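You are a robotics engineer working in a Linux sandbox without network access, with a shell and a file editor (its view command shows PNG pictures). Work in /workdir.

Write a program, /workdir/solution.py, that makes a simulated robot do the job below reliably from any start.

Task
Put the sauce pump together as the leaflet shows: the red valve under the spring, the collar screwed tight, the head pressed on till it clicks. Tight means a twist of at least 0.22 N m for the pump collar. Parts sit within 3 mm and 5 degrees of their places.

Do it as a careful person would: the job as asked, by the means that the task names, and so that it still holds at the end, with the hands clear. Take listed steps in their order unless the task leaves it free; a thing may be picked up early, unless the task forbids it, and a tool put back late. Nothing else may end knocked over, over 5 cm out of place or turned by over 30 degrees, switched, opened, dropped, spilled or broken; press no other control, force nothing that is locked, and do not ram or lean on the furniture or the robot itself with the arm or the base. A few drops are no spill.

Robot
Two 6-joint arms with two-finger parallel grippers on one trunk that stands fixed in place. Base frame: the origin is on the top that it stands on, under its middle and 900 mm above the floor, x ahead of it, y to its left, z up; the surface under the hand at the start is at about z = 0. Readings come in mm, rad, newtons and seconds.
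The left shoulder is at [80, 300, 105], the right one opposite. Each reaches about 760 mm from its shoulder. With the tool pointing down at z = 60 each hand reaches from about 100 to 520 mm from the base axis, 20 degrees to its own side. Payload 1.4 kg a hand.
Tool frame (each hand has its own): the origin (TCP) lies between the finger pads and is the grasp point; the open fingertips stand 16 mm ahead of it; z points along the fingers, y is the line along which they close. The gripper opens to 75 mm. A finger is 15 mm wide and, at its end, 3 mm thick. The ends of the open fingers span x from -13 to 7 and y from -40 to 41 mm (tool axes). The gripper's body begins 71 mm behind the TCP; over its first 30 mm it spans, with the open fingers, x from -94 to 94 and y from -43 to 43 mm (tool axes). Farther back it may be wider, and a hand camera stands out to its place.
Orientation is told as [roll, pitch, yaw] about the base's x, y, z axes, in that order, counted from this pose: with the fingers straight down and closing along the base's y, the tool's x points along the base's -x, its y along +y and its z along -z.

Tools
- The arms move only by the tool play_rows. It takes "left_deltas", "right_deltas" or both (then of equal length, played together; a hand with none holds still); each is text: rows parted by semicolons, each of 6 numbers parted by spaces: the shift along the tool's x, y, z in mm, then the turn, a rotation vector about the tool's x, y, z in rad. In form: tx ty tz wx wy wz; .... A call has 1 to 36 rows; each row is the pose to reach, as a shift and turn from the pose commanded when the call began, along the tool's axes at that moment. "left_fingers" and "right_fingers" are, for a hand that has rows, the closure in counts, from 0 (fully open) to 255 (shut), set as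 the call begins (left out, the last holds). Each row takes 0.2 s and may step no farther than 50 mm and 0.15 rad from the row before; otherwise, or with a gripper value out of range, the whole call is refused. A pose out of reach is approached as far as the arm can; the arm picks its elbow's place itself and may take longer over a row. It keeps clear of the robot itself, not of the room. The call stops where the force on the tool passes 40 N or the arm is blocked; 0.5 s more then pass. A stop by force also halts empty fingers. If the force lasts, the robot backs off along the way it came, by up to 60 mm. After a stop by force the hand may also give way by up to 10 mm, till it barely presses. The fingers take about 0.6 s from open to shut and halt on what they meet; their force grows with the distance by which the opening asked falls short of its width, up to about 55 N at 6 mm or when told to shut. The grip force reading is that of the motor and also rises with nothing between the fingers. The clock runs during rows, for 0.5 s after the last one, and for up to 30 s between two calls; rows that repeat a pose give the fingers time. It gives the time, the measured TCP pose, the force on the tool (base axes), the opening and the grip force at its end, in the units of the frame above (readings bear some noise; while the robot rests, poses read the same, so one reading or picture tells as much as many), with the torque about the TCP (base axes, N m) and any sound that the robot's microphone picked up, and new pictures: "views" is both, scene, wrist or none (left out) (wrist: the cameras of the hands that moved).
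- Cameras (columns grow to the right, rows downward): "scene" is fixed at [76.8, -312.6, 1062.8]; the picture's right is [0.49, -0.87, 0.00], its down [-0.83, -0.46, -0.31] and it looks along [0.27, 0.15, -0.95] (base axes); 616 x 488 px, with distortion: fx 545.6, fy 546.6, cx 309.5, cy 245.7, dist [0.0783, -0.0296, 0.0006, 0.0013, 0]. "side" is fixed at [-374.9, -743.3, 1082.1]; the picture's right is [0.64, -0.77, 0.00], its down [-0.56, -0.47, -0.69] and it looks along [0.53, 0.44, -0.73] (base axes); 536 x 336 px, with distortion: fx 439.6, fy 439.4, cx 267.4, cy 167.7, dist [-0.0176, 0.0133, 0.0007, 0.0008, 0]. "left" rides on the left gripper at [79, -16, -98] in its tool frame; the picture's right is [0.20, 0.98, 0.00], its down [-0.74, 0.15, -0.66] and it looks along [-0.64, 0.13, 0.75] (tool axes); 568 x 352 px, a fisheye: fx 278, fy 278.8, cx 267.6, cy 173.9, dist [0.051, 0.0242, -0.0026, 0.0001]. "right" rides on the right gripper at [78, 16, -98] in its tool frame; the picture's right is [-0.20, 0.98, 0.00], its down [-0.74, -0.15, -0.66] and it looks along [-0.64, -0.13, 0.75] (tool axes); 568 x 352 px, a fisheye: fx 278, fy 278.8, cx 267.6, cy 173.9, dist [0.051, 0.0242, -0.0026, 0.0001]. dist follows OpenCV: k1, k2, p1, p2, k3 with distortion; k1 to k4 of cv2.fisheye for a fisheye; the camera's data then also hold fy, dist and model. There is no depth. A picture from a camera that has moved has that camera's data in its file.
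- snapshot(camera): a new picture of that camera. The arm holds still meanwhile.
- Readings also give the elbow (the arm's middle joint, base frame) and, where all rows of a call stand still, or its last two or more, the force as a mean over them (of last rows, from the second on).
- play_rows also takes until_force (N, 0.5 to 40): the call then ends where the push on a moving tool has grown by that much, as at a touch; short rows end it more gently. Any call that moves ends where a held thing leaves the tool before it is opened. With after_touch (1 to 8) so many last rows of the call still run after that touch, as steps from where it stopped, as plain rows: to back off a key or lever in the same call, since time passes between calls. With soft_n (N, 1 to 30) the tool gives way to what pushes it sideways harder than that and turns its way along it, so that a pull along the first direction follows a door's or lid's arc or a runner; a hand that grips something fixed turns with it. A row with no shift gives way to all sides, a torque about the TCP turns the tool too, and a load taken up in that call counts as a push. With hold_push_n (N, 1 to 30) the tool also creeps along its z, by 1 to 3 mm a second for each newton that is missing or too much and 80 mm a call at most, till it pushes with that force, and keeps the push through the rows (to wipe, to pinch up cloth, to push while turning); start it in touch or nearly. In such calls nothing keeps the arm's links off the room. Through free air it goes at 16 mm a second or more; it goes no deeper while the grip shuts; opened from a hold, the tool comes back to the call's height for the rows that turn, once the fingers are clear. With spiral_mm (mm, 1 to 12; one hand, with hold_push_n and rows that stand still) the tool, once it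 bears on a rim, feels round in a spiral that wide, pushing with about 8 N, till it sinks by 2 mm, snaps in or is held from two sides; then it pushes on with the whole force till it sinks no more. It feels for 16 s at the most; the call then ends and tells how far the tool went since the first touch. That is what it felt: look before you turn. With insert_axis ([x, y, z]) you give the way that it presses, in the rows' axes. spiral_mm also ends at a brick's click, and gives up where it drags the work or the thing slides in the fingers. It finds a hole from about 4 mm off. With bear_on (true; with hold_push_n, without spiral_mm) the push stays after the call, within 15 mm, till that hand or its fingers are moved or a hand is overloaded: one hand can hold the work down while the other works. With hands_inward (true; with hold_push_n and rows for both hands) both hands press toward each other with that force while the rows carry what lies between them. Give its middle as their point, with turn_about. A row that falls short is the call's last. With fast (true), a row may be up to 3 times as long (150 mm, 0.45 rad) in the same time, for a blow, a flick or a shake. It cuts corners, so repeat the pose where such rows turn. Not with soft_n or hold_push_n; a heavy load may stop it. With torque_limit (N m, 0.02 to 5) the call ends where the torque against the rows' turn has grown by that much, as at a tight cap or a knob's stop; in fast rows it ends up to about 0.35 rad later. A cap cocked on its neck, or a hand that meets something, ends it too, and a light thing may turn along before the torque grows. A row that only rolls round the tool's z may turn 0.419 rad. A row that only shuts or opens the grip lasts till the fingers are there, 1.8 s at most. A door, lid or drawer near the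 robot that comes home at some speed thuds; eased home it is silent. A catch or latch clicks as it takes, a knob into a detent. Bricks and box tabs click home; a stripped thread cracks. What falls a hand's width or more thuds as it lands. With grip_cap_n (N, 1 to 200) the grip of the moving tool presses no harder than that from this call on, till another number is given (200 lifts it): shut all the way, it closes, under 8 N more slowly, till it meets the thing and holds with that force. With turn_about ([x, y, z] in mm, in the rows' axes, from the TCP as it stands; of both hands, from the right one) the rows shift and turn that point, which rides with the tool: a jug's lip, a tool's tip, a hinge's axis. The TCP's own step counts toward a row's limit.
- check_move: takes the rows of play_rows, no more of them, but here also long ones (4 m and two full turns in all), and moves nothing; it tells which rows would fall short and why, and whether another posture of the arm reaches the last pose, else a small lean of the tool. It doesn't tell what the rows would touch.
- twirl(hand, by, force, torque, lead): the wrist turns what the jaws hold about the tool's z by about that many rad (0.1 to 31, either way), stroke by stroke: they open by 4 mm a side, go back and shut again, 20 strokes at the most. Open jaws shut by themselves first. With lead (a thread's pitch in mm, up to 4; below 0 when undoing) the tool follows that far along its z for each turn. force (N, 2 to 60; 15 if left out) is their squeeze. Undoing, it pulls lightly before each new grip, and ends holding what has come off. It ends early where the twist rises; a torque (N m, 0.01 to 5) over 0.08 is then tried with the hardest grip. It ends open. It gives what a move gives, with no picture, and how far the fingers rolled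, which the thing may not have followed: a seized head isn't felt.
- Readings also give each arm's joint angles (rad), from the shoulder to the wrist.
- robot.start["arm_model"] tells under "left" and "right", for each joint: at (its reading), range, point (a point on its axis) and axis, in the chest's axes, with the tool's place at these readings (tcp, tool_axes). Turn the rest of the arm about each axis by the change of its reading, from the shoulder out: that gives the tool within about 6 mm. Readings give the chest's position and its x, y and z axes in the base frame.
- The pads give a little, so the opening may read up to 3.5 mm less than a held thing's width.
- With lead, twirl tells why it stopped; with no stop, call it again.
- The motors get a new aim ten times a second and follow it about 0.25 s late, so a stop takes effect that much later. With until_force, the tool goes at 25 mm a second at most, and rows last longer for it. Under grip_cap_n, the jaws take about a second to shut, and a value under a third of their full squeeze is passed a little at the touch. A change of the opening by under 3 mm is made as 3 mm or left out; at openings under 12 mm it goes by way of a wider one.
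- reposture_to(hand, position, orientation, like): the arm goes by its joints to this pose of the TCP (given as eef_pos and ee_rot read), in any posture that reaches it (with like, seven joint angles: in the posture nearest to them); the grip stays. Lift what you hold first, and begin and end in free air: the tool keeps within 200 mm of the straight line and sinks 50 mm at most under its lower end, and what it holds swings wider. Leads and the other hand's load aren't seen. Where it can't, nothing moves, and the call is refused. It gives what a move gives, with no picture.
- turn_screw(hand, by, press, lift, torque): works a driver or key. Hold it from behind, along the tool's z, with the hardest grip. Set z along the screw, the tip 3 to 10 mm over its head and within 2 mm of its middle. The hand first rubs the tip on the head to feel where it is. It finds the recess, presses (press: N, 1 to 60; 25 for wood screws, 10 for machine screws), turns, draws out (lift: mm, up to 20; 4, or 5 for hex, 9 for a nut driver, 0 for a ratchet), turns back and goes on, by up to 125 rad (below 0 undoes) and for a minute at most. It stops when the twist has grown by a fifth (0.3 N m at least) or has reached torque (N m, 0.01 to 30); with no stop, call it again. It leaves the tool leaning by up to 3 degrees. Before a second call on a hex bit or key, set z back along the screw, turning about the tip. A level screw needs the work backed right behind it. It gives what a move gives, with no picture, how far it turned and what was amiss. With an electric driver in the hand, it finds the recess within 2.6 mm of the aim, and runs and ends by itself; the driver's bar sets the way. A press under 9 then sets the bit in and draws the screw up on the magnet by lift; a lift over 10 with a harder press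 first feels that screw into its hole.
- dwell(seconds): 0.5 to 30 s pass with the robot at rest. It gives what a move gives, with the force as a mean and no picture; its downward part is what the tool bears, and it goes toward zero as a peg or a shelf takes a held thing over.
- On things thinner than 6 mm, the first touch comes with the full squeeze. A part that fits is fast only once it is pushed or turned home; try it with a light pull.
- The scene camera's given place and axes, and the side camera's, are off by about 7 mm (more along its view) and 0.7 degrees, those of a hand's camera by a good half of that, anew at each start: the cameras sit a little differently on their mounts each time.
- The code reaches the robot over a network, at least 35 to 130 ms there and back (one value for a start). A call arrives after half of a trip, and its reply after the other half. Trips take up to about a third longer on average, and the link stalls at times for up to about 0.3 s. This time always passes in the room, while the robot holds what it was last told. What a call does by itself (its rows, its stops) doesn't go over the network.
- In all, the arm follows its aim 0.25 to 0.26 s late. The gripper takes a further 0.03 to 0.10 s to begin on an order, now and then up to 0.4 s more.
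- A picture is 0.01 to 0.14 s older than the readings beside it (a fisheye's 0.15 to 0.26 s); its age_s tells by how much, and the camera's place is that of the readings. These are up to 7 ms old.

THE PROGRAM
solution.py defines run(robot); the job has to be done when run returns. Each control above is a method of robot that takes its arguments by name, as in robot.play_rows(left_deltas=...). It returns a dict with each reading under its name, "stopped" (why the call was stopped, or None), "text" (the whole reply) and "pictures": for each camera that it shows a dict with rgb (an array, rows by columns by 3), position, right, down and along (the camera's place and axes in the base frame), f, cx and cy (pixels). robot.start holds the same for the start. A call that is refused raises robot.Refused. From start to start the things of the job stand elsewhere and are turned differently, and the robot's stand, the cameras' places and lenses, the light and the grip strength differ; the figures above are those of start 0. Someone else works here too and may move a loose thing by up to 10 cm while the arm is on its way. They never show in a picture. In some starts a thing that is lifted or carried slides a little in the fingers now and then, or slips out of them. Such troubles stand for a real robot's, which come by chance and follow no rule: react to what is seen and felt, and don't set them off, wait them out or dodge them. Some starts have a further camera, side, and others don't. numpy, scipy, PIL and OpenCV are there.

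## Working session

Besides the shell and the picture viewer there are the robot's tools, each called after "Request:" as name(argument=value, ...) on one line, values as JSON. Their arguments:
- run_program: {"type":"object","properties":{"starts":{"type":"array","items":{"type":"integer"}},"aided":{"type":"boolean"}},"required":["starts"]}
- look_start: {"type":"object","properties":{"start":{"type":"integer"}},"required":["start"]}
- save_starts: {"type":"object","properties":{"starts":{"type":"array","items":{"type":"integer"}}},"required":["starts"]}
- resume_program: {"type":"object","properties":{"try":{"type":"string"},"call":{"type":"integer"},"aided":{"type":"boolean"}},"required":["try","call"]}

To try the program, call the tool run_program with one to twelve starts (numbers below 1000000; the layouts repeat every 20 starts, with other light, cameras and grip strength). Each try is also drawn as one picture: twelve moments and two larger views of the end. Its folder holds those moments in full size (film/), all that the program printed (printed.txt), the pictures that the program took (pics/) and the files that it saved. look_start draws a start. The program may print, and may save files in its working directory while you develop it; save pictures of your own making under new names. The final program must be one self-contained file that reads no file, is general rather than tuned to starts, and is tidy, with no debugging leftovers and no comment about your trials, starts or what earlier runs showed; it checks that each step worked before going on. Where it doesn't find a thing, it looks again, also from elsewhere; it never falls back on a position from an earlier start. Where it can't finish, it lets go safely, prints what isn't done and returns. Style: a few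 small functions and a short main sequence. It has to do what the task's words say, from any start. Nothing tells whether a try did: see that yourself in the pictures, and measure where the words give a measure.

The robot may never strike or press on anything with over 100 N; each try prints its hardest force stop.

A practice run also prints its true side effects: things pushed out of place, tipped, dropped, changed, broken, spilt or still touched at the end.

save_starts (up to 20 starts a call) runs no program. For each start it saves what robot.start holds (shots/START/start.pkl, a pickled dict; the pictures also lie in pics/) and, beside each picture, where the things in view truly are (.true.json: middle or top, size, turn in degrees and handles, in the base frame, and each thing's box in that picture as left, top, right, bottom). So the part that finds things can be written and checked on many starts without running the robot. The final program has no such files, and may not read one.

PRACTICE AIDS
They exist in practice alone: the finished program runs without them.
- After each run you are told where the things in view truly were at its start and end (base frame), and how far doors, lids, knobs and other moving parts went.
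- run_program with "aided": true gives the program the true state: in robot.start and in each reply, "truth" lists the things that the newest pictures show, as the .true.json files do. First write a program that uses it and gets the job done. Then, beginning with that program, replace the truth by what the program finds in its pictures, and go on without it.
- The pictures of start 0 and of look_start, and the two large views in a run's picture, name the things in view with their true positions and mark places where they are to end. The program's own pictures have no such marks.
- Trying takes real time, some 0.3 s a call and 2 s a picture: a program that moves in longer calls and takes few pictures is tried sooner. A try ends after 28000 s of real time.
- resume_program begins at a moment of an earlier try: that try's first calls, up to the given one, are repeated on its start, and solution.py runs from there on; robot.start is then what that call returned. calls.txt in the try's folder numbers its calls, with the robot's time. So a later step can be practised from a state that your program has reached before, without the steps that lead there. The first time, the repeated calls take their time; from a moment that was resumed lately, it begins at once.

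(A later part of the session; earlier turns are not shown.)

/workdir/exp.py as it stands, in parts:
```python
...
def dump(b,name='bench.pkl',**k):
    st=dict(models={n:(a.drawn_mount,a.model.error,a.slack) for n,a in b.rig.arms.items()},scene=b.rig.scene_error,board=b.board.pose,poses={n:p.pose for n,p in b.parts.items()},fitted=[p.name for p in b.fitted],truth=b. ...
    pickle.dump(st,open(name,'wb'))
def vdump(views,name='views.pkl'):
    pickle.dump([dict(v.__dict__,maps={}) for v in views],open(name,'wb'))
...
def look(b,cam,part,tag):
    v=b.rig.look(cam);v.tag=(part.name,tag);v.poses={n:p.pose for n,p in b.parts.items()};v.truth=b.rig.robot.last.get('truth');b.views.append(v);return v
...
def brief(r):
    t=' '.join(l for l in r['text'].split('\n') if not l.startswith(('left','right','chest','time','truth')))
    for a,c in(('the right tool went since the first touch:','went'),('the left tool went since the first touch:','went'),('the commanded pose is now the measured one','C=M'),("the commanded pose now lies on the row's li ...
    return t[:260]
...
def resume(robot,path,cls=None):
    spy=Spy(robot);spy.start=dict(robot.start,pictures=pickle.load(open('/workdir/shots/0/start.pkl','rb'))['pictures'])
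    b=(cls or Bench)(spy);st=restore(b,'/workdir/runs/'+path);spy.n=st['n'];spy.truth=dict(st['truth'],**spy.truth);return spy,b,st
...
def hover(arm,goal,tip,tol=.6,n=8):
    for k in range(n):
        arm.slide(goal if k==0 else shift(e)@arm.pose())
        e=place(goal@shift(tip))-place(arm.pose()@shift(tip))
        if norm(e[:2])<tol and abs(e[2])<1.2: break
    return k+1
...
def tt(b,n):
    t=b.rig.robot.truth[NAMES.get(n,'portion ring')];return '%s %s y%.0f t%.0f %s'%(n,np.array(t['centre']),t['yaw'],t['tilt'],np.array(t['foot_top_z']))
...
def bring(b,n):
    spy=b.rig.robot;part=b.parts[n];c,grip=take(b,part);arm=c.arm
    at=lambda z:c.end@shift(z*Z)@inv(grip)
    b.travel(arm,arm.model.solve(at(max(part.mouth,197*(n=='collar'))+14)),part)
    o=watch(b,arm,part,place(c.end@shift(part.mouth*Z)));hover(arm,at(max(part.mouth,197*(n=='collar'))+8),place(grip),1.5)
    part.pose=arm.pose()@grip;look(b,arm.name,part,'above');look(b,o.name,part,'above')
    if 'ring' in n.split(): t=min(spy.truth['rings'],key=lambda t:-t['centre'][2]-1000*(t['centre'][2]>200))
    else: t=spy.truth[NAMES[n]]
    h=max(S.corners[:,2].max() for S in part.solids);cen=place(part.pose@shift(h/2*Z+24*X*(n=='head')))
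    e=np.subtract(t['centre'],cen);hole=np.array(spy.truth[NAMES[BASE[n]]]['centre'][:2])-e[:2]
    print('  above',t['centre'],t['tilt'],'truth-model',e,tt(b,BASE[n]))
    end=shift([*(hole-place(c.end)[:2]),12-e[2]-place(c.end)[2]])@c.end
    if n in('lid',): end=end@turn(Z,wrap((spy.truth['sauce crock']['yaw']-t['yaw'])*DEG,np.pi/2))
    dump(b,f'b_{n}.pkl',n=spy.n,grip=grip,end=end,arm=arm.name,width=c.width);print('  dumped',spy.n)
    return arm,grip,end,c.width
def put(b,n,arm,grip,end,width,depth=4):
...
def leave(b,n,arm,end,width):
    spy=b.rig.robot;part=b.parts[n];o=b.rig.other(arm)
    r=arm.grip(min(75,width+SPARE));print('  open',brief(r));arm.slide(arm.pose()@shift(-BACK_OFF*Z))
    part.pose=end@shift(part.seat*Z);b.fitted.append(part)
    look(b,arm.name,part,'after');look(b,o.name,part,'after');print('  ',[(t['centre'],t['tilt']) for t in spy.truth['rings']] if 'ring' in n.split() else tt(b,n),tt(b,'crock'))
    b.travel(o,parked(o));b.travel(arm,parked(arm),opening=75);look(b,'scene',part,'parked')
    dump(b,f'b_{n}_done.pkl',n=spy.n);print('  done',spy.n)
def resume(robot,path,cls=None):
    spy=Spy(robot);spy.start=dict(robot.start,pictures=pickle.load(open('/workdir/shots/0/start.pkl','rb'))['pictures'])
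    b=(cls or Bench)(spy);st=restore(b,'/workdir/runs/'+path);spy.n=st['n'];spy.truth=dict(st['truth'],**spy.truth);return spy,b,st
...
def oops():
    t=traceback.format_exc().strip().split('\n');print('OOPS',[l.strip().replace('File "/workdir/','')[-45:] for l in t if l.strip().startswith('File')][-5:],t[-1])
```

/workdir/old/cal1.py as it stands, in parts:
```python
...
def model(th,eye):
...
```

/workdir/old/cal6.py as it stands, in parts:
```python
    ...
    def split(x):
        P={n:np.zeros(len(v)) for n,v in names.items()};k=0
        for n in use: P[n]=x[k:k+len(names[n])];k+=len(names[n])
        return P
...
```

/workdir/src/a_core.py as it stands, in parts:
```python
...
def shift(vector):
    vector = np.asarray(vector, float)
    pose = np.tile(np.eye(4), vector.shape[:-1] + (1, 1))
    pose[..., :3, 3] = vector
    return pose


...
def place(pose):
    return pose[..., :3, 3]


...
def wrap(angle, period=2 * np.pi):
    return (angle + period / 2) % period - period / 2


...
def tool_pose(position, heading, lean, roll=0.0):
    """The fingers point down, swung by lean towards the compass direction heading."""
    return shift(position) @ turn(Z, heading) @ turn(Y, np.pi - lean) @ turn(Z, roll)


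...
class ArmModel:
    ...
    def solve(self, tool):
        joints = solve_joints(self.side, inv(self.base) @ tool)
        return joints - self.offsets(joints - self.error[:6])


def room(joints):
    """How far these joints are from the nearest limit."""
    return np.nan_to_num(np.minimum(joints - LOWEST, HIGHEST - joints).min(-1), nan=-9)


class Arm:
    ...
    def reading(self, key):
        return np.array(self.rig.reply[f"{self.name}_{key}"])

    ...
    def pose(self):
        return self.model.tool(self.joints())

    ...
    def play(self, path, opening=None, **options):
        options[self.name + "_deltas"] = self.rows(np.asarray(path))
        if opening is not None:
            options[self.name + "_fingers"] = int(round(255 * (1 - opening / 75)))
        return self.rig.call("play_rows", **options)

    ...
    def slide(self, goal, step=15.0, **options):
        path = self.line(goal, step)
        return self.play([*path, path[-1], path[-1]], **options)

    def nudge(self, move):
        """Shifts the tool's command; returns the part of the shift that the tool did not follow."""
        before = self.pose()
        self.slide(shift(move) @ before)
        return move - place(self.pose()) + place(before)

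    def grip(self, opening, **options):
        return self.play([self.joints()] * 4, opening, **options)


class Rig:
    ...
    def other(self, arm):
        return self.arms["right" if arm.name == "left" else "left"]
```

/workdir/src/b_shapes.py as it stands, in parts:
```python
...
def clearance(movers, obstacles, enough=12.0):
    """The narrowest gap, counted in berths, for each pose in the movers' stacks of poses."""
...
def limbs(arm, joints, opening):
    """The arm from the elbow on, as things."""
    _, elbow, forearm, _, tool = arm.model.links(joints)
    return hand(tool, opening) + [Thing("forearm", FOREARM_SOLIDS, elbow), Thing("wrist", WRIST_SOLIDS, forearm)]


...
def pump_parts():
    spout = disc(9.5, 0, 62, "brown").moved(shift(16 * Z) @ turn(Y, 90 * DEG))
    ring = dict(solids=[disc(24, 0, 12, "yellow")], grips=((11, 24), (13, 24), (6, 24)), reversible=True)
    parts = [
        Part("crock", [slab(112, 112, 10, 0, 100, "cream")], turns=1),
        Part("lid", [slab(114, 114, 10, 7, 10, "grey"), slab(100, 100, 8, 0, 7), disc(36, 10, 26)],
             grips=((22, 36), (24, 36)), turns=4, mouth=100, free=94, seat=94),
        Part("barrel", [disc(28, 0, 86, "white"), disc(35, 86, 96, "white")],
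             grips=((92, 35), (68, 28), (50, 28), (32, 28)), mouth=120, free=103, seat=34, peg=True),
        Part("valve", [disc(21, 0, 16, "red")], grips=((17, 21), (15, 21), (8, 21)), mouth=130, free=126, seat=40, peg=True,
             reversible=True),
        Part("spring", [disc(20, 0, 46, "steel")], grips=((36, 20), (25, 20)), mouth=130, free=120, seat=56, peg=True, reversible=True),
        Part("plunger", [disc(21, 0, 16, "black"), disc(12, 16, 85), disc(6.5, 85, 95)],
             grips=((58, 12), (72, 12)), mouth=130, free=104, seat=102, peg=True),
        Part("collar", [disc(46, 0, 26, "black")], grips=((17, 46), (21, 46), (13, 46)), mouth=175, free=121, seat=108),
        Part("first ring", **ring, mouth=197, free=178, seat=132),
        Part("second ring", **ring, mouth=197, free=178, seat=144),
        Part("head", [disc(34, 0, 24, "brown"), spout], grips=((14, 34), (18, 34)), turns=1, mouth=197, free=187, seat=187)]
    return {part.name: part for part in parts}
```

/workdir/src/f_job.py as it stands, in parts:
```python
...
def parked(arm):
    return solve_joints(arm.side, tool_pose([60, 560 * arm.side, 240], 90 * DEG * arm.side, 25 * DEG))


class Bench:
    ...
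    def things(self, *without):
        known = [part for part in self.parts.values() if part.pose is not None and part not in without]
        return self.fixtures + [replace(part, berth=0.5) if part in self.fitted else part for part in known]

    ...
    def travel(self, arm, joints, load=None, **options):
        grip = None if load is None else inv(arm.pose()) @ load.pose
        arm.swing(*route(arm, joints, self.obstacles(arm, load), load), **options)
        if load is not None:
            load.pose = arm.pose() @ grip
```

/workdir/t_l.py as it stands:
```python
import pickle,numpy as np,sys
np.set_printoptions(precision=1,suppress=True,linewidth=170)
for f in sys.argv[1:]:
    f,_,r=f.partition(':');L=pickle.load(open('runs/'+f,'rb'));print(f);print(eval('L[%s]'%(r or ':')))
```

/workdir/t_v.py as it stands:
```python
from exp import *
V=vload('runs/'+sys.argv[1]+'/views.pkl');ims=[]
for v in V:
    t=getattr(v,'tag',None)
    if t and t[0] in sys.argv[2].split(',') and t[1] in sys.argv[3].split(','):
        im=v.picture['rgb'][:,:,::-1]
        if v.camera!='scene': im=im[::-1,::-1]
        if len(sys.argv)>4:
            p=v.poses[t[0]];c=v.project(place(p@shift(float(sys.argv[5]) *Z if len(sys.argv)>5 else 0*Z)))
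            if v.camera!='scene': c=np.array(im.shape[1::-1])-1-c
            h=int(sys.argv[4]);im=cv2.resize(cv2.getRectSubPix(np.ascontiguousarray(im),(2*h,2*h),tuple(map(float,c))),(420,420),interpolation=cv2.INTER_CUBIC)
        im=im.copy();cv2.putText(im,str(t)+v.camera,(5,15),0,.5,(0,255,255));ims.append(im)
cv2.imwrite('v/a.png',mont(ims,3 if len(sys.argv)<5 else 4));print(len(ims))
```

Request:
resume_program(try="018_start19", call=376, aided=true)

```text
start 19: the program ran to its end; ended at 713 s after 65 calls; force stops 0; side effects: pump collar is still touched; picture: runs/019_start19/film.png
truly, at the start (base frame, mm): sauce crock middle [261.0, 34.0, 62.0], turned 159.0 degrees; crock lid middle [227.0, 350.0, 25.0], turned 97.0 degrees; pump barrel middle [408.0, -53.0, 60.0], turned 53.0 degrees; foot valve middle [346.0, 413.0, 20.0], turned 134.0 degrees; return spring middle [472.0, -138.0, 35.0], turned 82.0 degrees; pump plunger middle [426.0, 1.0, 60.0], turned -91.0 degrees; portion ring middle [449.0, 122.0, 18.0], turned -78.0 degrees; portion ring middle [461.0, 50.0, 18.0], turned 28.0 degrees; pump collar middle [329.0, 236.0, 25.0], turned 94.0 degrees; pump head middle [287.0, -92.0, 24.0], turned 74.0 degrees; sample pouch middle [320.0, -380.0, 6.0]; pump drying board middle [353.0, 127.0, 14.0], turned -91.0 degrees; roasted bean jar middle [410.0, 500.0, 50.0], turned -90.0 degrees; sauce pump leaflet middle [637.0, 325.0, 133.0], turned -91.0 degrees; sealer jaw middle [640.0, -301.0, 160.0], turned to -24.0 degrees (shut -24.0, open 0.0); sample pouch middle [320.0, -495.0, 6.0]
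truly, at the end (base frame, mm): sauce crock middle [264.0, 32.0, 62.0], turned 159.0 degrees; crock lid middle [264.0, 31.0, 119.0], turned -21.0 degrees; pump barrel middle [264.0, 31.0, 94.0], turned 69.0 degrees; pump plunger middle [264.0, 31.0, 161.0], turned -80.0 degrees; portion ring middle [450.0, 121.0, 18.0], turned -78.0 degrees; portion ring middle [462.0, 50.0, 18.0], turned 28.0 degrees; pump collar middle [263.0, 31.0, 140.0], turned 69.0 degrees; pump head middle [288.0, -92.0, 24.0], turned 74.0 degrees; pump drying board middle [354.0, 126.0, 14.0], turned -91.0 degrees; print key middle [593.0, -10.0, 79.0], slid to -0.0 (shut 0.0, open 3.0); label printer middle [610.0, 30.0, 51.0], turned -90.0 degrees; label printer cover middle [661.0, 30.0, 91.0], turned to -0.0 degrees (shut 0.0, open 95.0); sample pouch middle [320.0, -380.0, 6.0]
truly, parts that move: sealer jaw turns from -24 (shut) to 0 (open) degrees: -24 at the start, -24 to -24 on the way, -24 at the end; print key slides from 0 (shut) to 3 (open) mm: -0 at the start, -0 to -0 on the way, -0 at the end; label printer cover turns from 0 (shut) to 95 (open) degrees: -0 at the start, -0 to -0 on the way, -0 at the end
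plunger [265.  30. 165.] y-80 t2 [117. 212.] 11.0
[ -0.94  -2.75 102.71] plunger [265.  31. 165.] y-80 t1 [117. 212.]
20 [-0.69 -2.67 97.37]  [-2.9  3.2 19.8] valve [264.  31.  63.] y50 t3 [54. 72.] plunger [264.  32. 164.] y-80 t1 [116. 212.]
30 [-1.4  -2.14 90.42]  [-5.6  5.7 33. ] valve [264.  31.  63.] y50 t3 [54. 72.] plunger [264.  32. 161.] y-80 t2 [113. 209.]
[ 0.12 -4.12 93.64] [-3.4  4.4 20.7]
plunger [264.  31. 161.] y-80 t1 [113. 209.]
  open 
   plunger [264.  31. 161.] y-80 t0 [114. 209.] crock [264.  32.  62.] y159 t0 [ 12. 112.]
  done 399
collar left score 15.5 lean 35 h 17 cpu 1.2
  grip 0.5 #408 [326.02 241.27  34.76] F [-1.4  0.6  0.2] T [-0.01 -0.02 -0.04] op 44.0 | 
  above [266.0, 33.0, 230.0] 1 truth-model [-1.38 -1.08 -0.52] plunger [264.  31. 161.] y-80 t0 [114. 209.]
  dumped 415
  feel 1 True 6 [ -0.47  -0.09 169.5 ]
  sink low 108.0 z 115.2 w -4.3
```

```bash
cd /workdir; python t_l.py 019_start19/log_collar.pkl;python t_v.py 019_start19 plunger,collar after,above,near,in 70 15; tail -1 runs/019_start19/calls.txt
```

```text
019_start19/log_collar.pkl
[[  0.   -0.2   0.  177.1   0.2  -0.   -0.2   1.3  -0.6   1.7]
 [  0.   -0.   -0.2 176.3   0.1   0.2  -0.8   1.7  -0.3   0.3]
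 [  0.   -0.3   0.3 174.7   0.3  -0.2   0.    1.1  -0.9   0.7]
 [  0.    0.3  -0.3 173.7  -0.    0.2  -0.6   1.2  -0.5   1. ]
 [  0.   -0.3   0.  172.3   0.3   0.   -0.2   1.   -0.7   0.3]
 [  0.    0.2  -0.4 171.2  -0.1   0.4  -0.5   1.1  -0.7   1.5]
 [  0.   -0.5  -0.1 169.5   0.4   0.3   0.1   1.   -1.3   1.4]
 [ -1.   -0.   -0.5 165.    0.    0.   -0.    1.5  -1.3   0. ]
 [ -1.    0.3   0.6 160.1   0.    0.    0.5   1.1  -1.    1.4]
 [ -1.   -0.2   0.6 155.4   0.    0.    0.2   1.1  -0.6   0.9]
 [ -1.    0.    0.4 151.1   0.    0.   -0.2   1.4  -0.1   0.2]
 [ -1.   -0.7   0.4 146.9   0.    0.   -0.3   1.3  -1.1   0.4]
 [ -1.   -0.4  -0.1 142.5   0.    0.   -0.1   1.2  -1.3   0.9]
 [ -1.   -0.5  -0.1 138.4   0.    0.   -0.4   0.7  -1.4   1.1]
 [ -1.   -0.7  -0.3 134.5   0.    0.   -0.5   1.7   0.5   0.9]
 [ -1.   -0.8  -0.3 130.    0.    0.   -0.    0.7  -0.7  -0.1]
 [ -1.   -0.7  -0.4 125.8   0.    0.   -0.3   1.6  -0.2   1.2]
 [ -1.   -0.9  -0.1 121.3   0.    0.    0.    1.6  -1.1   1.4]
 [ -1.   -1.2   0.4 117.1   0.    0.   -0.3   1.2  -0.2   0.9]
 [ -1.   -1.2   0.  115.3   0.    0.   -2.7   1.1   4.    7.6]
 [ -1.   -1.1   0.2 115.2   0.    0.   -4.3   1.2   2.2   9.6]]
8
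441 713.3 s snapshot
```

View /workdir/v/a.png

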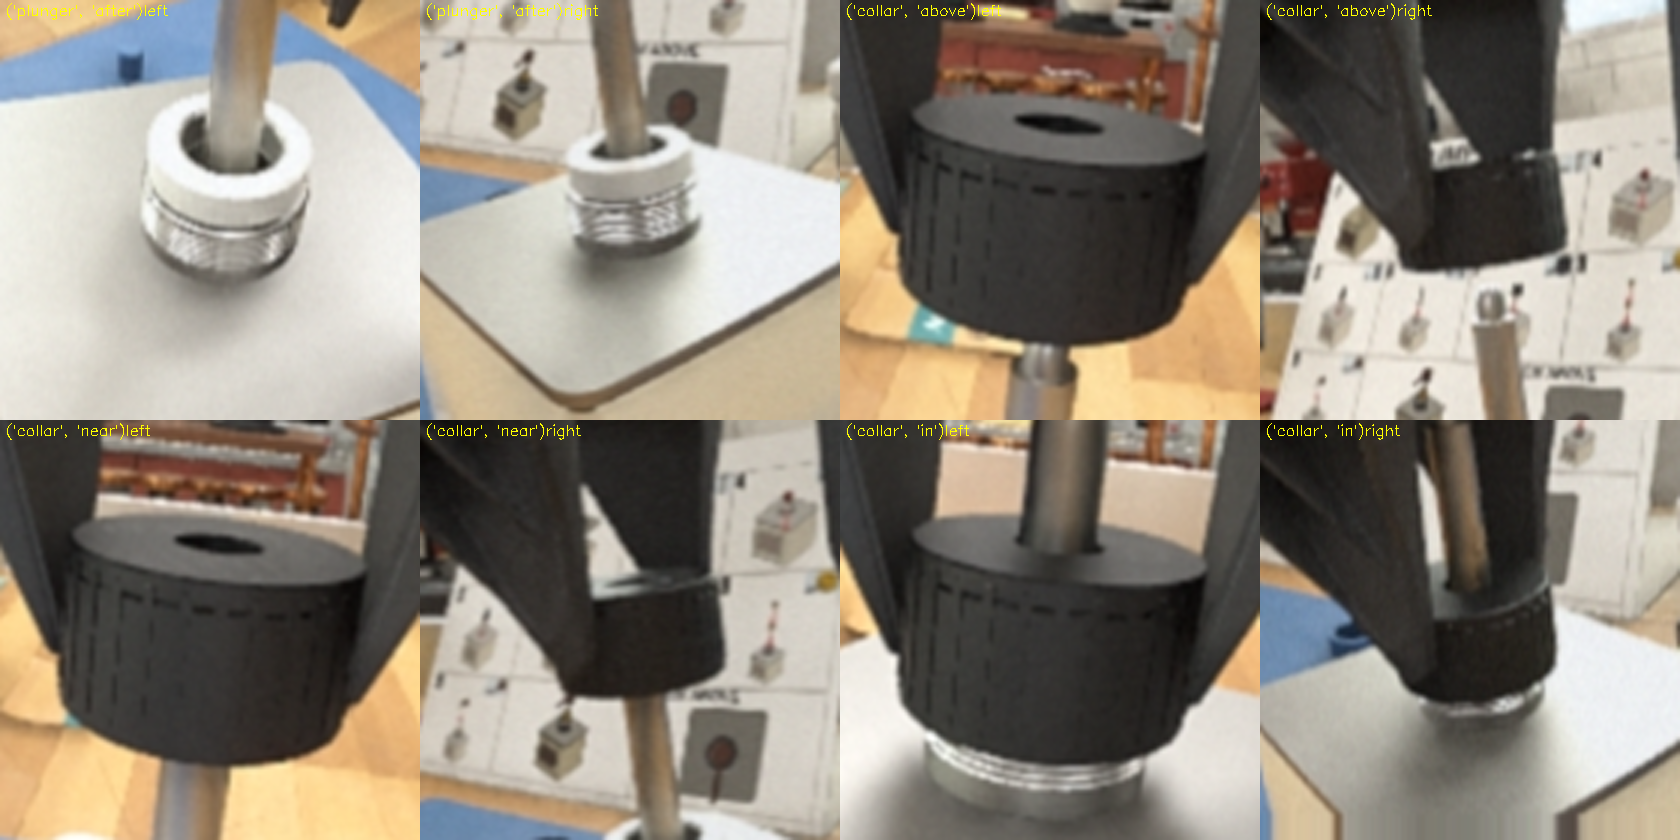

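```bash
cd /workdir; cat >> exp.py <<'E'
def stroke_plan(b,centre,arms=None):
    part=b.parts['collar'];best=None;H=np.arange(72)*5*DEG
    for arm in arms or b.rig.arms.values():
        for lean in np.array([-25,-15,15,22,30,40])*DEG:
            tools=tool_pose(centre,H,lean)@shift(-PINCH);q=arm.model.solve(tools);ok=room(q)>.08
            if not ok.any(): continue
            ok[ok]=clearance(limbs(arm,q[ok],58),b.things(part),8.)>4
            run=0
            for k in range(144):
                run=run+1 if ok[k%72] else 0
                if best is None or run>best[0]: best=(run,arm,lean,H[k%72])
            
    return best
E
cat > solution.py <<'E'
import sys;sys.path.insert(0,'/workdir')
from exp import *
def run(robot):
    spy,b,st=resume(robot,'019_start19/b_collar_in.pkl')
    try:
        arm=b.rig.arms[st['arm']];o=b.rig.other(arm);grip,end=st['grip'],st['end'];part=b.parts['collar']
        arm.slide(shift(3*Z)@arm.pose());arm.grip(60);centre=place(arm.pose()@grip@shift(19*Z))
        n,_,lean,h0=stroke_plan(b,centre,[arm]);print('plan',n*5,lean/DEG,h0/DEG,'now',yaw(arm.pose())/DEG+180)
        span=min(n*5-5,120)*DEG;h0=h0-(n*5*DEG-5*DEG-span)/2
        T=lambda h:tool_pose(centre,h,lean)@shift(-PINCH)
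        def arc(h1,h2,**k):
            hs=np.linspace(h1,h2,int(abs(h2-h1)/.08)+2)[1:];p=arm.model.solve(T(hs));return arm.play([*p,p[-1],p[-1]],**k)
        b.travel(o,parked(o));hn=yaw(arm.pose())+np.pi;hn=h0+wrap(hn-h0);arm.slide(T(hn))
        for s in range(9):
            arc(hn,h0);hover(arm,T(h0),PINCH,.8,4);arm.grip(0);arm.nudge(-2*Z);out=[];hn=h0
            for k in range(4):
                r=arc(hn,hn-span/4,torque_limit=.5);hn=h0+wrap(yaw(arm.pose())+np.pi-h0);out.append('%.2f'%arm.reading('torque')[2])
                if r['stopped']: break
            b.rig.look(arm.name);print(s,out,'F',arm.reading('ft_force'),place(arm.pose()@shift(PINCH))-centre,tt(b,'collar'),spy.truth['sauce crock']['yaw'],brief(r))
            arm.grip(58)
            if r['stopped']: break
        dump(b,'b_screw.pkl',n=spy.n,centre=centre,lean=lean,h0=h0,hn=hn,end=end,arm=arm.name);print(spy.n)
    except Exception: oops()
    finally: vdump(b.views)
E
```

```text
(no output)
```

Request:
resume_program(try="019_start19", call=441, aided=true)

```text
start 19: the program ran to its end; ended at 947 s after 111 calls; force stops 0; side effects: none; picture: runs/020_start19/film.png
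truly, at the start (base frame, mm): sauce crock middle [261.0, 34.0, 62.0], turned 159.0 degrees; crock lid middle [227.0, 350.0, 25.0], turned 97.0 degrees; pump barrel middle [408.0, -53.0, 60.0], turned 53.0 degrees; foot valve middle [346.0, 413.0, 20.0], turned 134.0 degrees; return spring middle [472.0, -138.0, 35.0], turned 82.0 degrees; pump plunger middle [426.0, 1.0, 60.0], turned -91.0 degrees; portion ring middle [449.0, 122.0, 18.0], turned -78.0 degrees; portion ring middle [461.0, 50.0, 18.0], turned 28.0 degrees; pump collar middle [329.0, 236.0, 25.0], turned 94.0 degrees; pump head middle [287.0, -92.0, 24.0], turned 74.0 degrees; sample pouch middle [320.0, -380.0, 6.0]; pump drying board middle [353.0, 127.0, 14.0], turned -91.0 degrees; roasted bean jar middle [410.0, 500.0, 50.0], turned -90.0 degrees; sauce pump leaflet middle [637.0, 325.0, 133.0], turned -91.0 degrees; sealer jaw middle [640.0, -301.0, 160.0], turned to -24.0 degrees (shut -24.0, open 0.0); sample pouch middle [320.0, -495.0, 6.0]
truly, at the end (base frame, mm): sauce crock middle [264.0, 32.0, 62.0], turned 159.0 degrees; crock lid middle [264.0, 32.0, 119.0], turned -22.0 degrees; pump barrel middle [264.0, 31.0, 94.0], turned 68.0 degrees; pump plunger middle [264.0, 31.0, 161.0], turned -81.0 degrees; portion ring middle [450.0, 121.0, 18.0], turned -78.0 degrees; portion ring middle [462.0, 50.0, 18.0], turned 28.0 degrees; pump collar middle [264.0, 32.0, 133.0], turned 79.0 degrees; pump head middle [288.0, -92.0, 24.0], turned 74.0 degrees; pump drying board middle [354.0, 126.0, 14.0], turned -91.0 degrees; print key middle [593.0, -10.0, 79.0], slid to -0.0 (shut 0.0, open 3.0); sample pouch middle [320.0, -495.0, 6.0]; label printer middle [610.0, 30.0, 51.0], turned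 -90.0 degrees; sample pouch middle [320.0, -380.0, 6.0]; label printer cover middle [661.0, 30.0, 91.0], turned to -0.0 degrees (shut 0.0, open 95.0)
truly, parts that move: sealer jaw turns from -24 (shut) to 0 (open) degrees: -24 at the start, -24 to -24 on the way, -24 at the end; print key slides from 0 (shut) to 3 (open) mm: -0 at the start, -0 to -0 on the way, -0 at the end; label printer cover turns from 0 (shut) to 95 (open) degrees: -0 at the start, -0 to -0 on the way, -0 at the end
plan 175 14.999999999999998 29.999999999999996 now 264.44890878691876
0 ['0.08', '0.03', '0.04', '0.06'] F [-0.3 -1.   7.3] [-0.33 -0.13 -0.43] collar [263.  32. 140.] y-51 t1 [127. 154.] 159.0 
1 ['0.03', '0.01', '0.01', '0.06'] F [2.3 1.2 2.5] [-0.15  0.13 -0.35] collar [264.  31. 139.] y-168 t0 [126. 152.] 159.0 
2 ['0.06', '0.02', '0.05', '0.04'] F [-1.   1.2  0.4] [-0.03 -0.06 -0.74] collar [264.  32. 138.] y72 t0 [125. 151.] 159.0 
3 ['0.08', '0.05', '0.07', '0.05'] F [-1.1  1.4  0.8] [-0.31 -0.49 -0.45] collar [264.  31. 138.] y-47 t0 [124. 151.] 159.0 
4 ['0.05', '0.03', '0.09', '0.06'] F [-2.5  1.8 -2.5] [ 0.7   0.33 -0.65] collar [264.  31. 137.] y-166 t1 [124. 150.] 159.0 
5 ['0.08', '0.07', '0.08', '0.06'] F [ 0.4 -1.  -0.4] [-0.87 -0.67 -0.33] collar [264.  32. 136.] y73 t1 [123. 149.] 159.0 
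6 ['0.10', '0.05', '0.05', '0.08'] F [-1.8  1.5  0. ] [-0.05 -0.09 -0.24] collar [264.  32. 135.] y-45 t0 [122. 149.] 159.0 
7 ['0.07', '0.07', '0.06', '0.06'] F [-0.7  0.  -0.3] [-0.1   0.24 -0.34] collar [263.  31. 135.] y-163 t1 [121. 148.] 159.0 
8 ['0.04', '0.06', '0.05', '0.08'] F [1.2 1.8 5.8] [-0.46 -0.07 -0.74] collar [264.  32. 133.] y79 t0 [120. 146.] 159.0 
552
```

```bash
cd /workdir
cat > solution.py <<'E'
import sys;sys.path.insert(0,'/workdir')
from exp import *
def run(robot):
    spy,b,st=resume(robot,'020_start19/b_screw.pkl')
    try:
        arm=b.rig.arms[st['arm']];centre,lean,h0,hn=st['centre'],st['lean'],st['h0'],st['hn'];centre=centre-3*Z
        T=lambda h:tool_pose(centre,h,lean)@shift(-PINCH)
        def arc(h1,h2,**k):
            hs=np.linspace(h1,h2,int(abs(h2-h1)/.08)+2)[1:];p=arm.model.solve(T(hs));return arm.play([*p,p[-1],p[-1]],**k)
        for s in range(2):
            arc(hn,h0);hover(arm,T(h0),PINCH,.8,4);arm.grip(0);arm.nudge(-2*Z);hn=h0
            for k in range(12):
                r=arc(hn,hn-10*DEG);hn=h0+wrap(yaw(arm.pose())+np.pi-h0);tz=arm.reading('torque')[2]
                if tz>.13 or k%4==3:
                    b.rig.look(arm.name);print(s,k,'h %.0f'%(hn/DEG),arm.reading('torque'),'F',arm.reading('ft_force'),tt(b,'collar'),spy.truth['sauce crock']['yaw'],brief(r),spy.n)
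                if tz>1.3: return
            arm.grip(58)
    except Exception: oops()
E
```

```text
(no output)
```

Request:
resume_program(try="020_start19", call=552, aided=true)

```text
start 19: the program ran to its end; ended at 982 s after 31 calls; force stops 0; side effects: none; picture: runs/021_start19/film.png
truly, at the start (base frame, mm): sauce crock middle [261.0, 34.0, 62.0], turned 159.0 degrees; crock lid middle [227.0, 350.0, 25.0], turned 97.0 degrees; pump barrel middle [408.0, -53.0, 60.0], turned 53.0 degrees; foot valve middle [346.0, 413.0, 20.0], turned 134.0 degrees; return spring middle [472.0, -138.0, 35.0], turned 82.0 degrees; pump plunger middle [426.0, 1.0, 60.0], turned -91.0 degrees; portion ring middle [449.0, 122.0, 18.0], turned -78.0 degrees; portion ring middle [461.0, 50.0, 18.0], turned 28.0 degrees; pump collar middle [329.0, 236.0, 25.0], turned 94.0 degrees; pump head middle [287.0, -92.0, 24.0], turned 74.0 degrees; sample pouch middle [320.0, -380.0, 6.0]; pump drying board middle [353.0, 127.0, 14.0], turned -91.0 degrees; roasted bean jar middle [410.0, 500.0, 50.0], turned -90.0 degrees; sauce pump leaflet middle [637.0, 325.0, 133.0], turned -91.0 degrees; sealer jaw middle [640.0, -301.0, 160.0], turned to -24.0 degrees (shut -24.0, open 0.0); sample pouch middle [320.0, -495.0, 6.0]
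truly, at the end (base frame, mm): sauce crock middle [263.0, 32.0, 62.0], turned 76.0 degrees; crock lid middle [263.0, 32.0, 119.0], turned -105.0 degrees; pump plunger middle [263.0, 32.0, 161.0], turned -166.0 degrees; portion ring middle [450.0, 121.0, 18.0], turned -78.0 degrees; portion ring middle [462.0, 50.0, 18.0], turned 28.0 degrees; pump collar middle [263.0, 32.0, 133.0], turned -33.0 degrees; pump head middle [288.0, -92.0, 24.0], turned 74.0 degrees; pump drying board middle [354.0, 126.0, 14.0], turned -91.0 degrees; print key middle [593.0, -10.0, 79.0], slid to -0.0 (shut 0.0, open 3.0); sample pouch middle [320.0, -495.0, 6.0]; label printer middle [610.0, 30.0, 51.0], turned -90.0 degrees; sample pouch middle [320.0, -380.0, 6.0]; label printer cover middle [661.0, 30.0, 91.0], turned to -0.0 degrees (shut 0.0, open 95.0)
truly, parts that move: sealer jaw turns from -24 (shut) to 0 (open) degrees: -24 at the start, -24 to -24 on the way, -24 at the end; print key slides from 0 (shut) to 3 (open) mm: -0 at the start, -0 to -0 on the way, -0 at the end; label printer cover turns from 0 (shut) to 95 (open) degrees: -0 at the start, -0 to -0 on the way, -0 at the end
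0 1 h -12 [0.46 0.07 0.49] F [-0.2 -2.4  6.2] collar [264.  32. 133.] y61 t0 [120. 146.] 159.0  561
0 2 h -19 [ 0.1  -0.19  0.96] F [-1.6 -0.7  2.8] collar [264.  32. 133.] y55 t0 [120. 146.] 158.0  563
0 3 h -28 [ 0.02 -0.04  1.24] F [-1.3 -1.2  5. ] collar [265.  32. 133.] y47 t0 [120. 146.] 154.0  565
0 4 h -40 [0.07 0.03 0.87] F [ 0.7 -2.2  1.8] collar [268.  29. 133.] y35 t0 [120. 146.] 143.0  567
0 5 h -49 [0.03 0.14 0.93] F [ 0.1 -4.1  1.9] collar [267.  28. 133.] y26 t0 [120. 146.] 134.0  569
0 6 h -59 [-0.05 -0.16  0.81] F [-2.7 -0.9 -0.2] collar [264.  30. 134.] y16 t1 [121. 148.] 123.0  571
0 7 h -69 [-0.32  0.12  0.9 ] F [-0.4 -1.2  1.8] collar [266.  29. 134.] y6 t1 [121. 147.] 114.0  573
0 8 h -79 [-0.1   0.11  0.99] F [ 0.9 -3.2  5. ] collar [265.  31. 133.] y-3 t0 [120. 147.] 105.0  575
0 9 h -88 [-0.14  0.32  0.98] F [ 1.1 -4.1  4.8] collar [264.  31. 133.] y-13 t0 [120. 147.] 95.0  577
0 10 h -98 [-0.29  0.01  1.08] F [-1.2 -0.7  0.4] collar [262.  32. 133.] y-23 t0 [120. 146.] 86.0  579
0 11 h -109 [-0.29  0.03  1.04] F [-2.6 -0.1 -0.2] collar [263.  32. 133.] y-33 t0 [120. 146.] 76.0  581
OOPS ['opt/tools/robot_link.py", line 54, in _answer', 'File "solution.py", line 11, in run', 'File "solution.py", line 9, in arc', 'src/a_core.py", line 279, in play', 'src/a_core.py", line 333, in call'] dev.Trouble: play_rows was refused: row 1 steps farther than a row can; nothing moved
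```

```bash
cd /workdir; python - <<'E'
s=open('src/b_shapes.py').read()
s=s.replace("mouth=197, free=178, seat=132","mouth=187, free=178, seat=134").replace("mouth=197, free=178, seat=144","mouth=187, free=178, seat=146")
open('src/b_shapes.py','w').write(s)
s=open('exp.py').read()
s=s.replace("197*(n=='collar')","197*(n=='collar' or 'ring' in n.split())")
open('exp.py','w').write(s)
E
cat > solution.py <<'E'
import sys;sys.path.insert(0,'/workdir')
from exp import *
def run(robot):
    spy,b,st=resume(robot,'020_start19/b_screw.pkl');spy.n=561
    try:
        arm=b.rig.arms[st['arm']];leave(b,'collar',arm,st['end'],46)
        for n in('first ring','second ring'):
            arm,grip,end,width=bring(b,n);put(b,n,arm,grip,end,width);leave(b,n,arm,end,width)
        arm,grip,end,width=bring(b,'head');put(b,'head',arm,grip,end,width)
    except Exception: oops()
    finally: vdump(b.views)
E
```

```text
(no output)
```

Request:
resume_program(try="021_start19", call=561, aided=true)

```text
start 19: the program ran to its end; ended at 1171 s after 146 calls; force stops 0; side effects: pump ring2 is still touched; picture: runs/022_start19/film.png
truly, at the start (base frame, mm): sauce crock middle [261.0, 34.0, 62.0], turned 159.0 degrees; crock lid middle [227.0, 350.0, 25.0], turned 97.0 degrees; pump barrel middle [408.0, -53.0, 60.0], turned 53.0 degrees; foot valve middle [346.0, 413.0, 20.0], turned 134.0 degrees; return spring middle [472.0, -138.0, 35.0], turned 82.0 degrees; pump plunger middle [426.0, 1.0, 60.0], turned -91.0 degrees; portion ring middle [449.0, 122.0, 18.0], turned -78.0 degrees; portion ring middle [461.0, 50.0, 18.0], turned 28.0 degrees; pump collar middle [329.0, 236.0, 25.0], turned 94.0 degrees; pump head middle [287.0, -92.0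, 24.0], turned 74.0 degrees; sample pouch middle [320.0, -380.0, 6.0]; pump drying board middle [353.0, 127.0, 14.0], turned -91.0 degrees; roasted bean jar middle [410.0, 500.0, 50.0], turned -90.0 degrees; sauce pump leaflet middle [637.0, 325.0, 133.0], turned -91.0 degrees; sealer jaw middle [640.0, -301.0, 160.0], turned to -24.0 degrees (shut -24.0, open 0.0); sample pouch middle [320.0, -495.0, 6.0]
truly, at the end (base frame, mm): sauce crock middle [264.0, 32.0, 62.0], turned 159.0 degrees; crock lid middle [264.0, 32.0, 119.0], turned -22.0 degrees; pump plunger middle [264.0, 31.0, 161.0], turned -81.0 degrees; portion ring middle [265.0, 32.0, 152.0], turned -110.0 degrees; portion ring middle [262.0, 32.0, 206.0], turned 69.0 degrees; pump collar middle [264.0, 32.0, 133.0], turned 61.0 degrees; pump head middle [288.0, -92.0, 24.0], turned 74.0 degrees; pump drying board middle [354.0, 126.0, 14.0], turned -91.0 degrees; print key middle [593.0, -10.0, 79.0], slid to -0.0 (shut 0.0, open 3.0); label printer middle [610.0, 30.0, 51.0], turned -90.0 degrees; label printer cover middle [661.0, 30.0, 91.0], turned to -0.0 degrees (shut 0.0, open 95.0); sample pouch middle [320.0, -380.0, 6.0]
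truly, parts that move: sealer jaw turns from -24 (shut) to 0 (open) degrees: -24 at the start, -24 to -24 on the way, -24 at the end; print key slides from 0 (shut) to 3 (open) mm: -0 at the start, -0 to -0 on the way, -0 at the end; label printer cover turns from 0 (shut) to 95 (open) degrees: -0 at the start, -0 to -0 on the way, -0 at the end
  open 
   collar [264.  32. 133.] y61 t0 [120. 146.] crock [264.  32.  62.] y159 t0 [ 12. 112.]
  done 568
first ring left score 13.3 lean 25 h 13 cpu 0.6
  grip 1.6 #579 [445.91 124.71  32.45] F [ 0.6 -0.1  0.4] T [-0.01 -0.05  0.01] op 22.8 | 
  above [266.0, 32.0, 221.0] 1 truth-model [-0.55 -2.17 -2.34] plunger [264.  31. 161.] y-81 t0 [114. 209.]
  dumped 587
  feel 3 True 18 [  0.66   1.37 179.66]
  sink low 134.0 z 133.4 w -3.9
  open 
   [([265.0, 32.0, 152.0], 0), ([462.0, 50.0, 18.0], 0)] crock [264.  32.  62.] y159 t0 [ 12. 112.]
  done 633
second ring left score 14.7 lean 25 h 13 cpu 0.5
  grip 2.1 #645 [462.5   54.55  32.54] F [-1.2 -0.1 -0.6] T [0.02 0.01 0.  ] op 22.8 | 
  above [264.0, 33.0, 223.0] 1 truth-model [-2.89 -1.12 -0.29] plunger [264.  31. 161.] y-81 t0 [114. 209.]
  dumped 654
  feel 3 False 46 [ -3.77   0.39 187.94]
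OOPS ['File "solution.py", line 8, in run', 'exp.py", line 137, in put'] dev.Trouble: not in
```

```bash
cd /workdir; python t_l.py "022_start19/log_first ring.pkl" "022_start19/log_second ring.pkl:0:46:2";python t_v.py 022_start19 "first ring,second ring" near,in,after 55 6; tail -1 runs/022_start19/calls.txt
```

```text
022_start19/log_first ring.pkl
[[  0.   -1.4   1.  188.8   1.3  -0.8  -0.8   1.1  -0.6   0.9]
 [  0.   -1.5   1.1 188.4   2.1  -1.5  -1.1  -0.8   0.5   0.3]
 [  1.   -1.    0.9 187.8   2.5  -2.4  -1.   -0.7   1.2   0. ]
 [  1.   -0.9   0.9 187.5   2.6  -3.   -1.3  -1.2   1.9   2.5]
 [  2.   -0.9   1.  187.4   2.4  -3.2  -1.5  -1.5   2.2   1.4]
 [  3.   -0.5   1.1 187.5   2.2  -3.1  -1.7  -1.1   1.    4.2]
 [  4.   -0.4   1.  187.5   2.6  -2.8  -1.6  -1.2   0.7   5.4]
 [  5.    0.1   1.5 187.    2.6  -3.1  -1.1  -0.9   0.3   4.7]
 [  6.    0.2   1.4 187.2   2.   -3.3  -1.9  -2.    1.7   3.5]
 [  7.   -0.1   0.3 187.7   1.   -2.9  -2.   -0.6   1.8   5.5]
 [  8.   -0.9   0.3 187.1   0.6  -3.2  -1.    0.5   1.1   3.1]
 [  9.   -1.    0.1 187.2   0.4  -3.8  -1.8  -0.4   0.2   3.8]
 [ 10.   -1.    0.  187.2   0.6  -3.9  -1.6  -0.1   1.1   4. ]
 [ 11.   -0.9  -0.4 186.8   1.1  -3.4  -1.2  -0.7   0.3   0.3]
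 [ 12.   -0.3   0.1 186.4   1.6  -3.8  -1.3  -0.6   0.7  -0.8]
 [ 13.    0.6  -0.2 185.5   1.4  -2.9  -0.7  -1.3   0.5  -0.4]
 [ 13.    0.7   0.3 184.9   2.   -3.9  -1.    0.3   0.6   1.2]
 [ 13.    0.4   0.8 183.1   2.2  -3.9   0.2   0.5  -0.3   0.2]
 [ 13.    0.7   1.4 179.7   1.8  -4.    1.9  -0.1  -1.5   1.7]
 [ -1.    0.9   1.  175.3   0.    0.   -0.1   0.8  -1.4   1.5]
 [ -1.    0.6   1.5 171.3   0.    0.   -0.5   0.8  -0.1   1.2]
 [ -1.    1.1   1.3 167.2   0.    0.   -0.4   0.9  -2.    1.3]
 [ -1.    0.8   1.6 163.3   0.    0.   -0.6  -0.5   0.    0.9]
 [ -1.    1.    1.4 159.1   0.    0.   -0.3   0.3  -0.9   1.1]
 [ -1.    0.6   1.8 154.7   0.    0.   -0.1   0.9  -0.9   1. ]
 [ -1.   -0.    0.7 150.8   0.    0.   -0.6   2.2  -1.9   1.3]
 [ -1.    0.3   1.  146.5   0.    0.   -0.2   1.1  -1.7   1.4]
 [ -1.    0.5   0.9 142.1   0.    0.   -0.1   1.8  -2.4   0.6]
 [ -1.    0.9   1.2 137.7   0.    0.   -0.1   1.3  -1.3   1.9]
 [ -1.    0.4   1.6 134.1   0.    0.   -0.8   0.4  -1.5   2.7]
 [ -1.    0.3   1.5 133.8   0.    0.   -2.6   0.5  -1.    4.8]
 [ -1.    0.4   1.7 133.4   0.    0.   -3.9  -1.1   0.8   7.9]]
022_start19/log_second ring.pkl
[[  0.   -0.6   0.5 188.1   0.6  -0.5  -0.6   0.7  -1.9   1.9]
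 [  1.   -0.3   0.5 187.9   0.6  -1.2  -1.5   0.   -0.4   4.3]
 [  3.    0.8  -0.6 188.3   0.9  -1.2  -1.9  -1.    2.3   0.9]
 [  5.    0.9   0.3 188.1  -0.1   0.1  -1.3   0.4  -0.6   3. ]
 [  7.   -0.3   0.5 188.5  -2.    1.   -1.9   1.3  -1.4   2. ]
 [  9.   -1.7  -0.4 188.3  -1.3   0.9  -1.6   1.2  -0.2   0.4]
 [ 11.   -0.3  -1.9 188.5  -0.2   0.4  -1.6  -1.3   1.3  -1.5]
 [ 13.    1.3  -1.3 188.1  -0.1   0.5  -1.5  -1.4   0.5  -1.1]
 [ 15.    3.2  -0.2 188.4  -2.2   2.1  -1.6   0.5  -1.8   3.7]
 [ 17.    1.5   1.4 188.3  -2.4   1.8  -1.7   0.3  -1.1   2.2]
 [ 19.    0.4   1.9 188.4  -3.3   1.5  -1.5   0.6  -1.2   1.7]
 [ 21.   -1.8   0.4 188.3  -2.7   1.9  -1.9   2.3  -1.2   1.1]
 [ 23.   -2.9  -0.1 188.3  -1.6   1.5  -1.6   0.3  -0.8   1.1]
 [ 25.   -1.1  -2.4 188.3  -0.9   0.7  -1.3  -1.3   0.8  -2.4]
 [ 27.    0.2  -2.5 188.4  -0.6   1.2  -1.7  -1.3   1.4  -1.1]
 [ 29.    1.5  -2.2 188.6  -0.8   1.3  -1.6  -1.3   1.   -1.4]
 [ 31.    3.   -1.4 188.8  -1.4   2.   -2.1  -0.4   0.   -1.3]
 [ 33.    2.4  -0.2 188.7  -1.    3.1  -2.    1.5  -1.3   2.1]
 [ 35.    2.4   1.7 188.6  -1.5   2.6  -1.7   1.5  -2.4   2.1]
 [ 37.    1.    2.6 188.6  -2.2   1.9  -2.    1.   -1.2   1.3]
 [ 39.   -0.9   2.1 188.2  -2.    3.2  -1.6   2.   -1.2   0.9]
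 [ 41.   -2.2   1.3 188.2  -2.3   2.9  -1.6   0.5  -0.2   0.4]
 [ 43.   -3.6   0.6 188.   -2.2   2.2  -1.5   1.7  -0.3   1.2]]
10
707 1170.7 s snapshot
```

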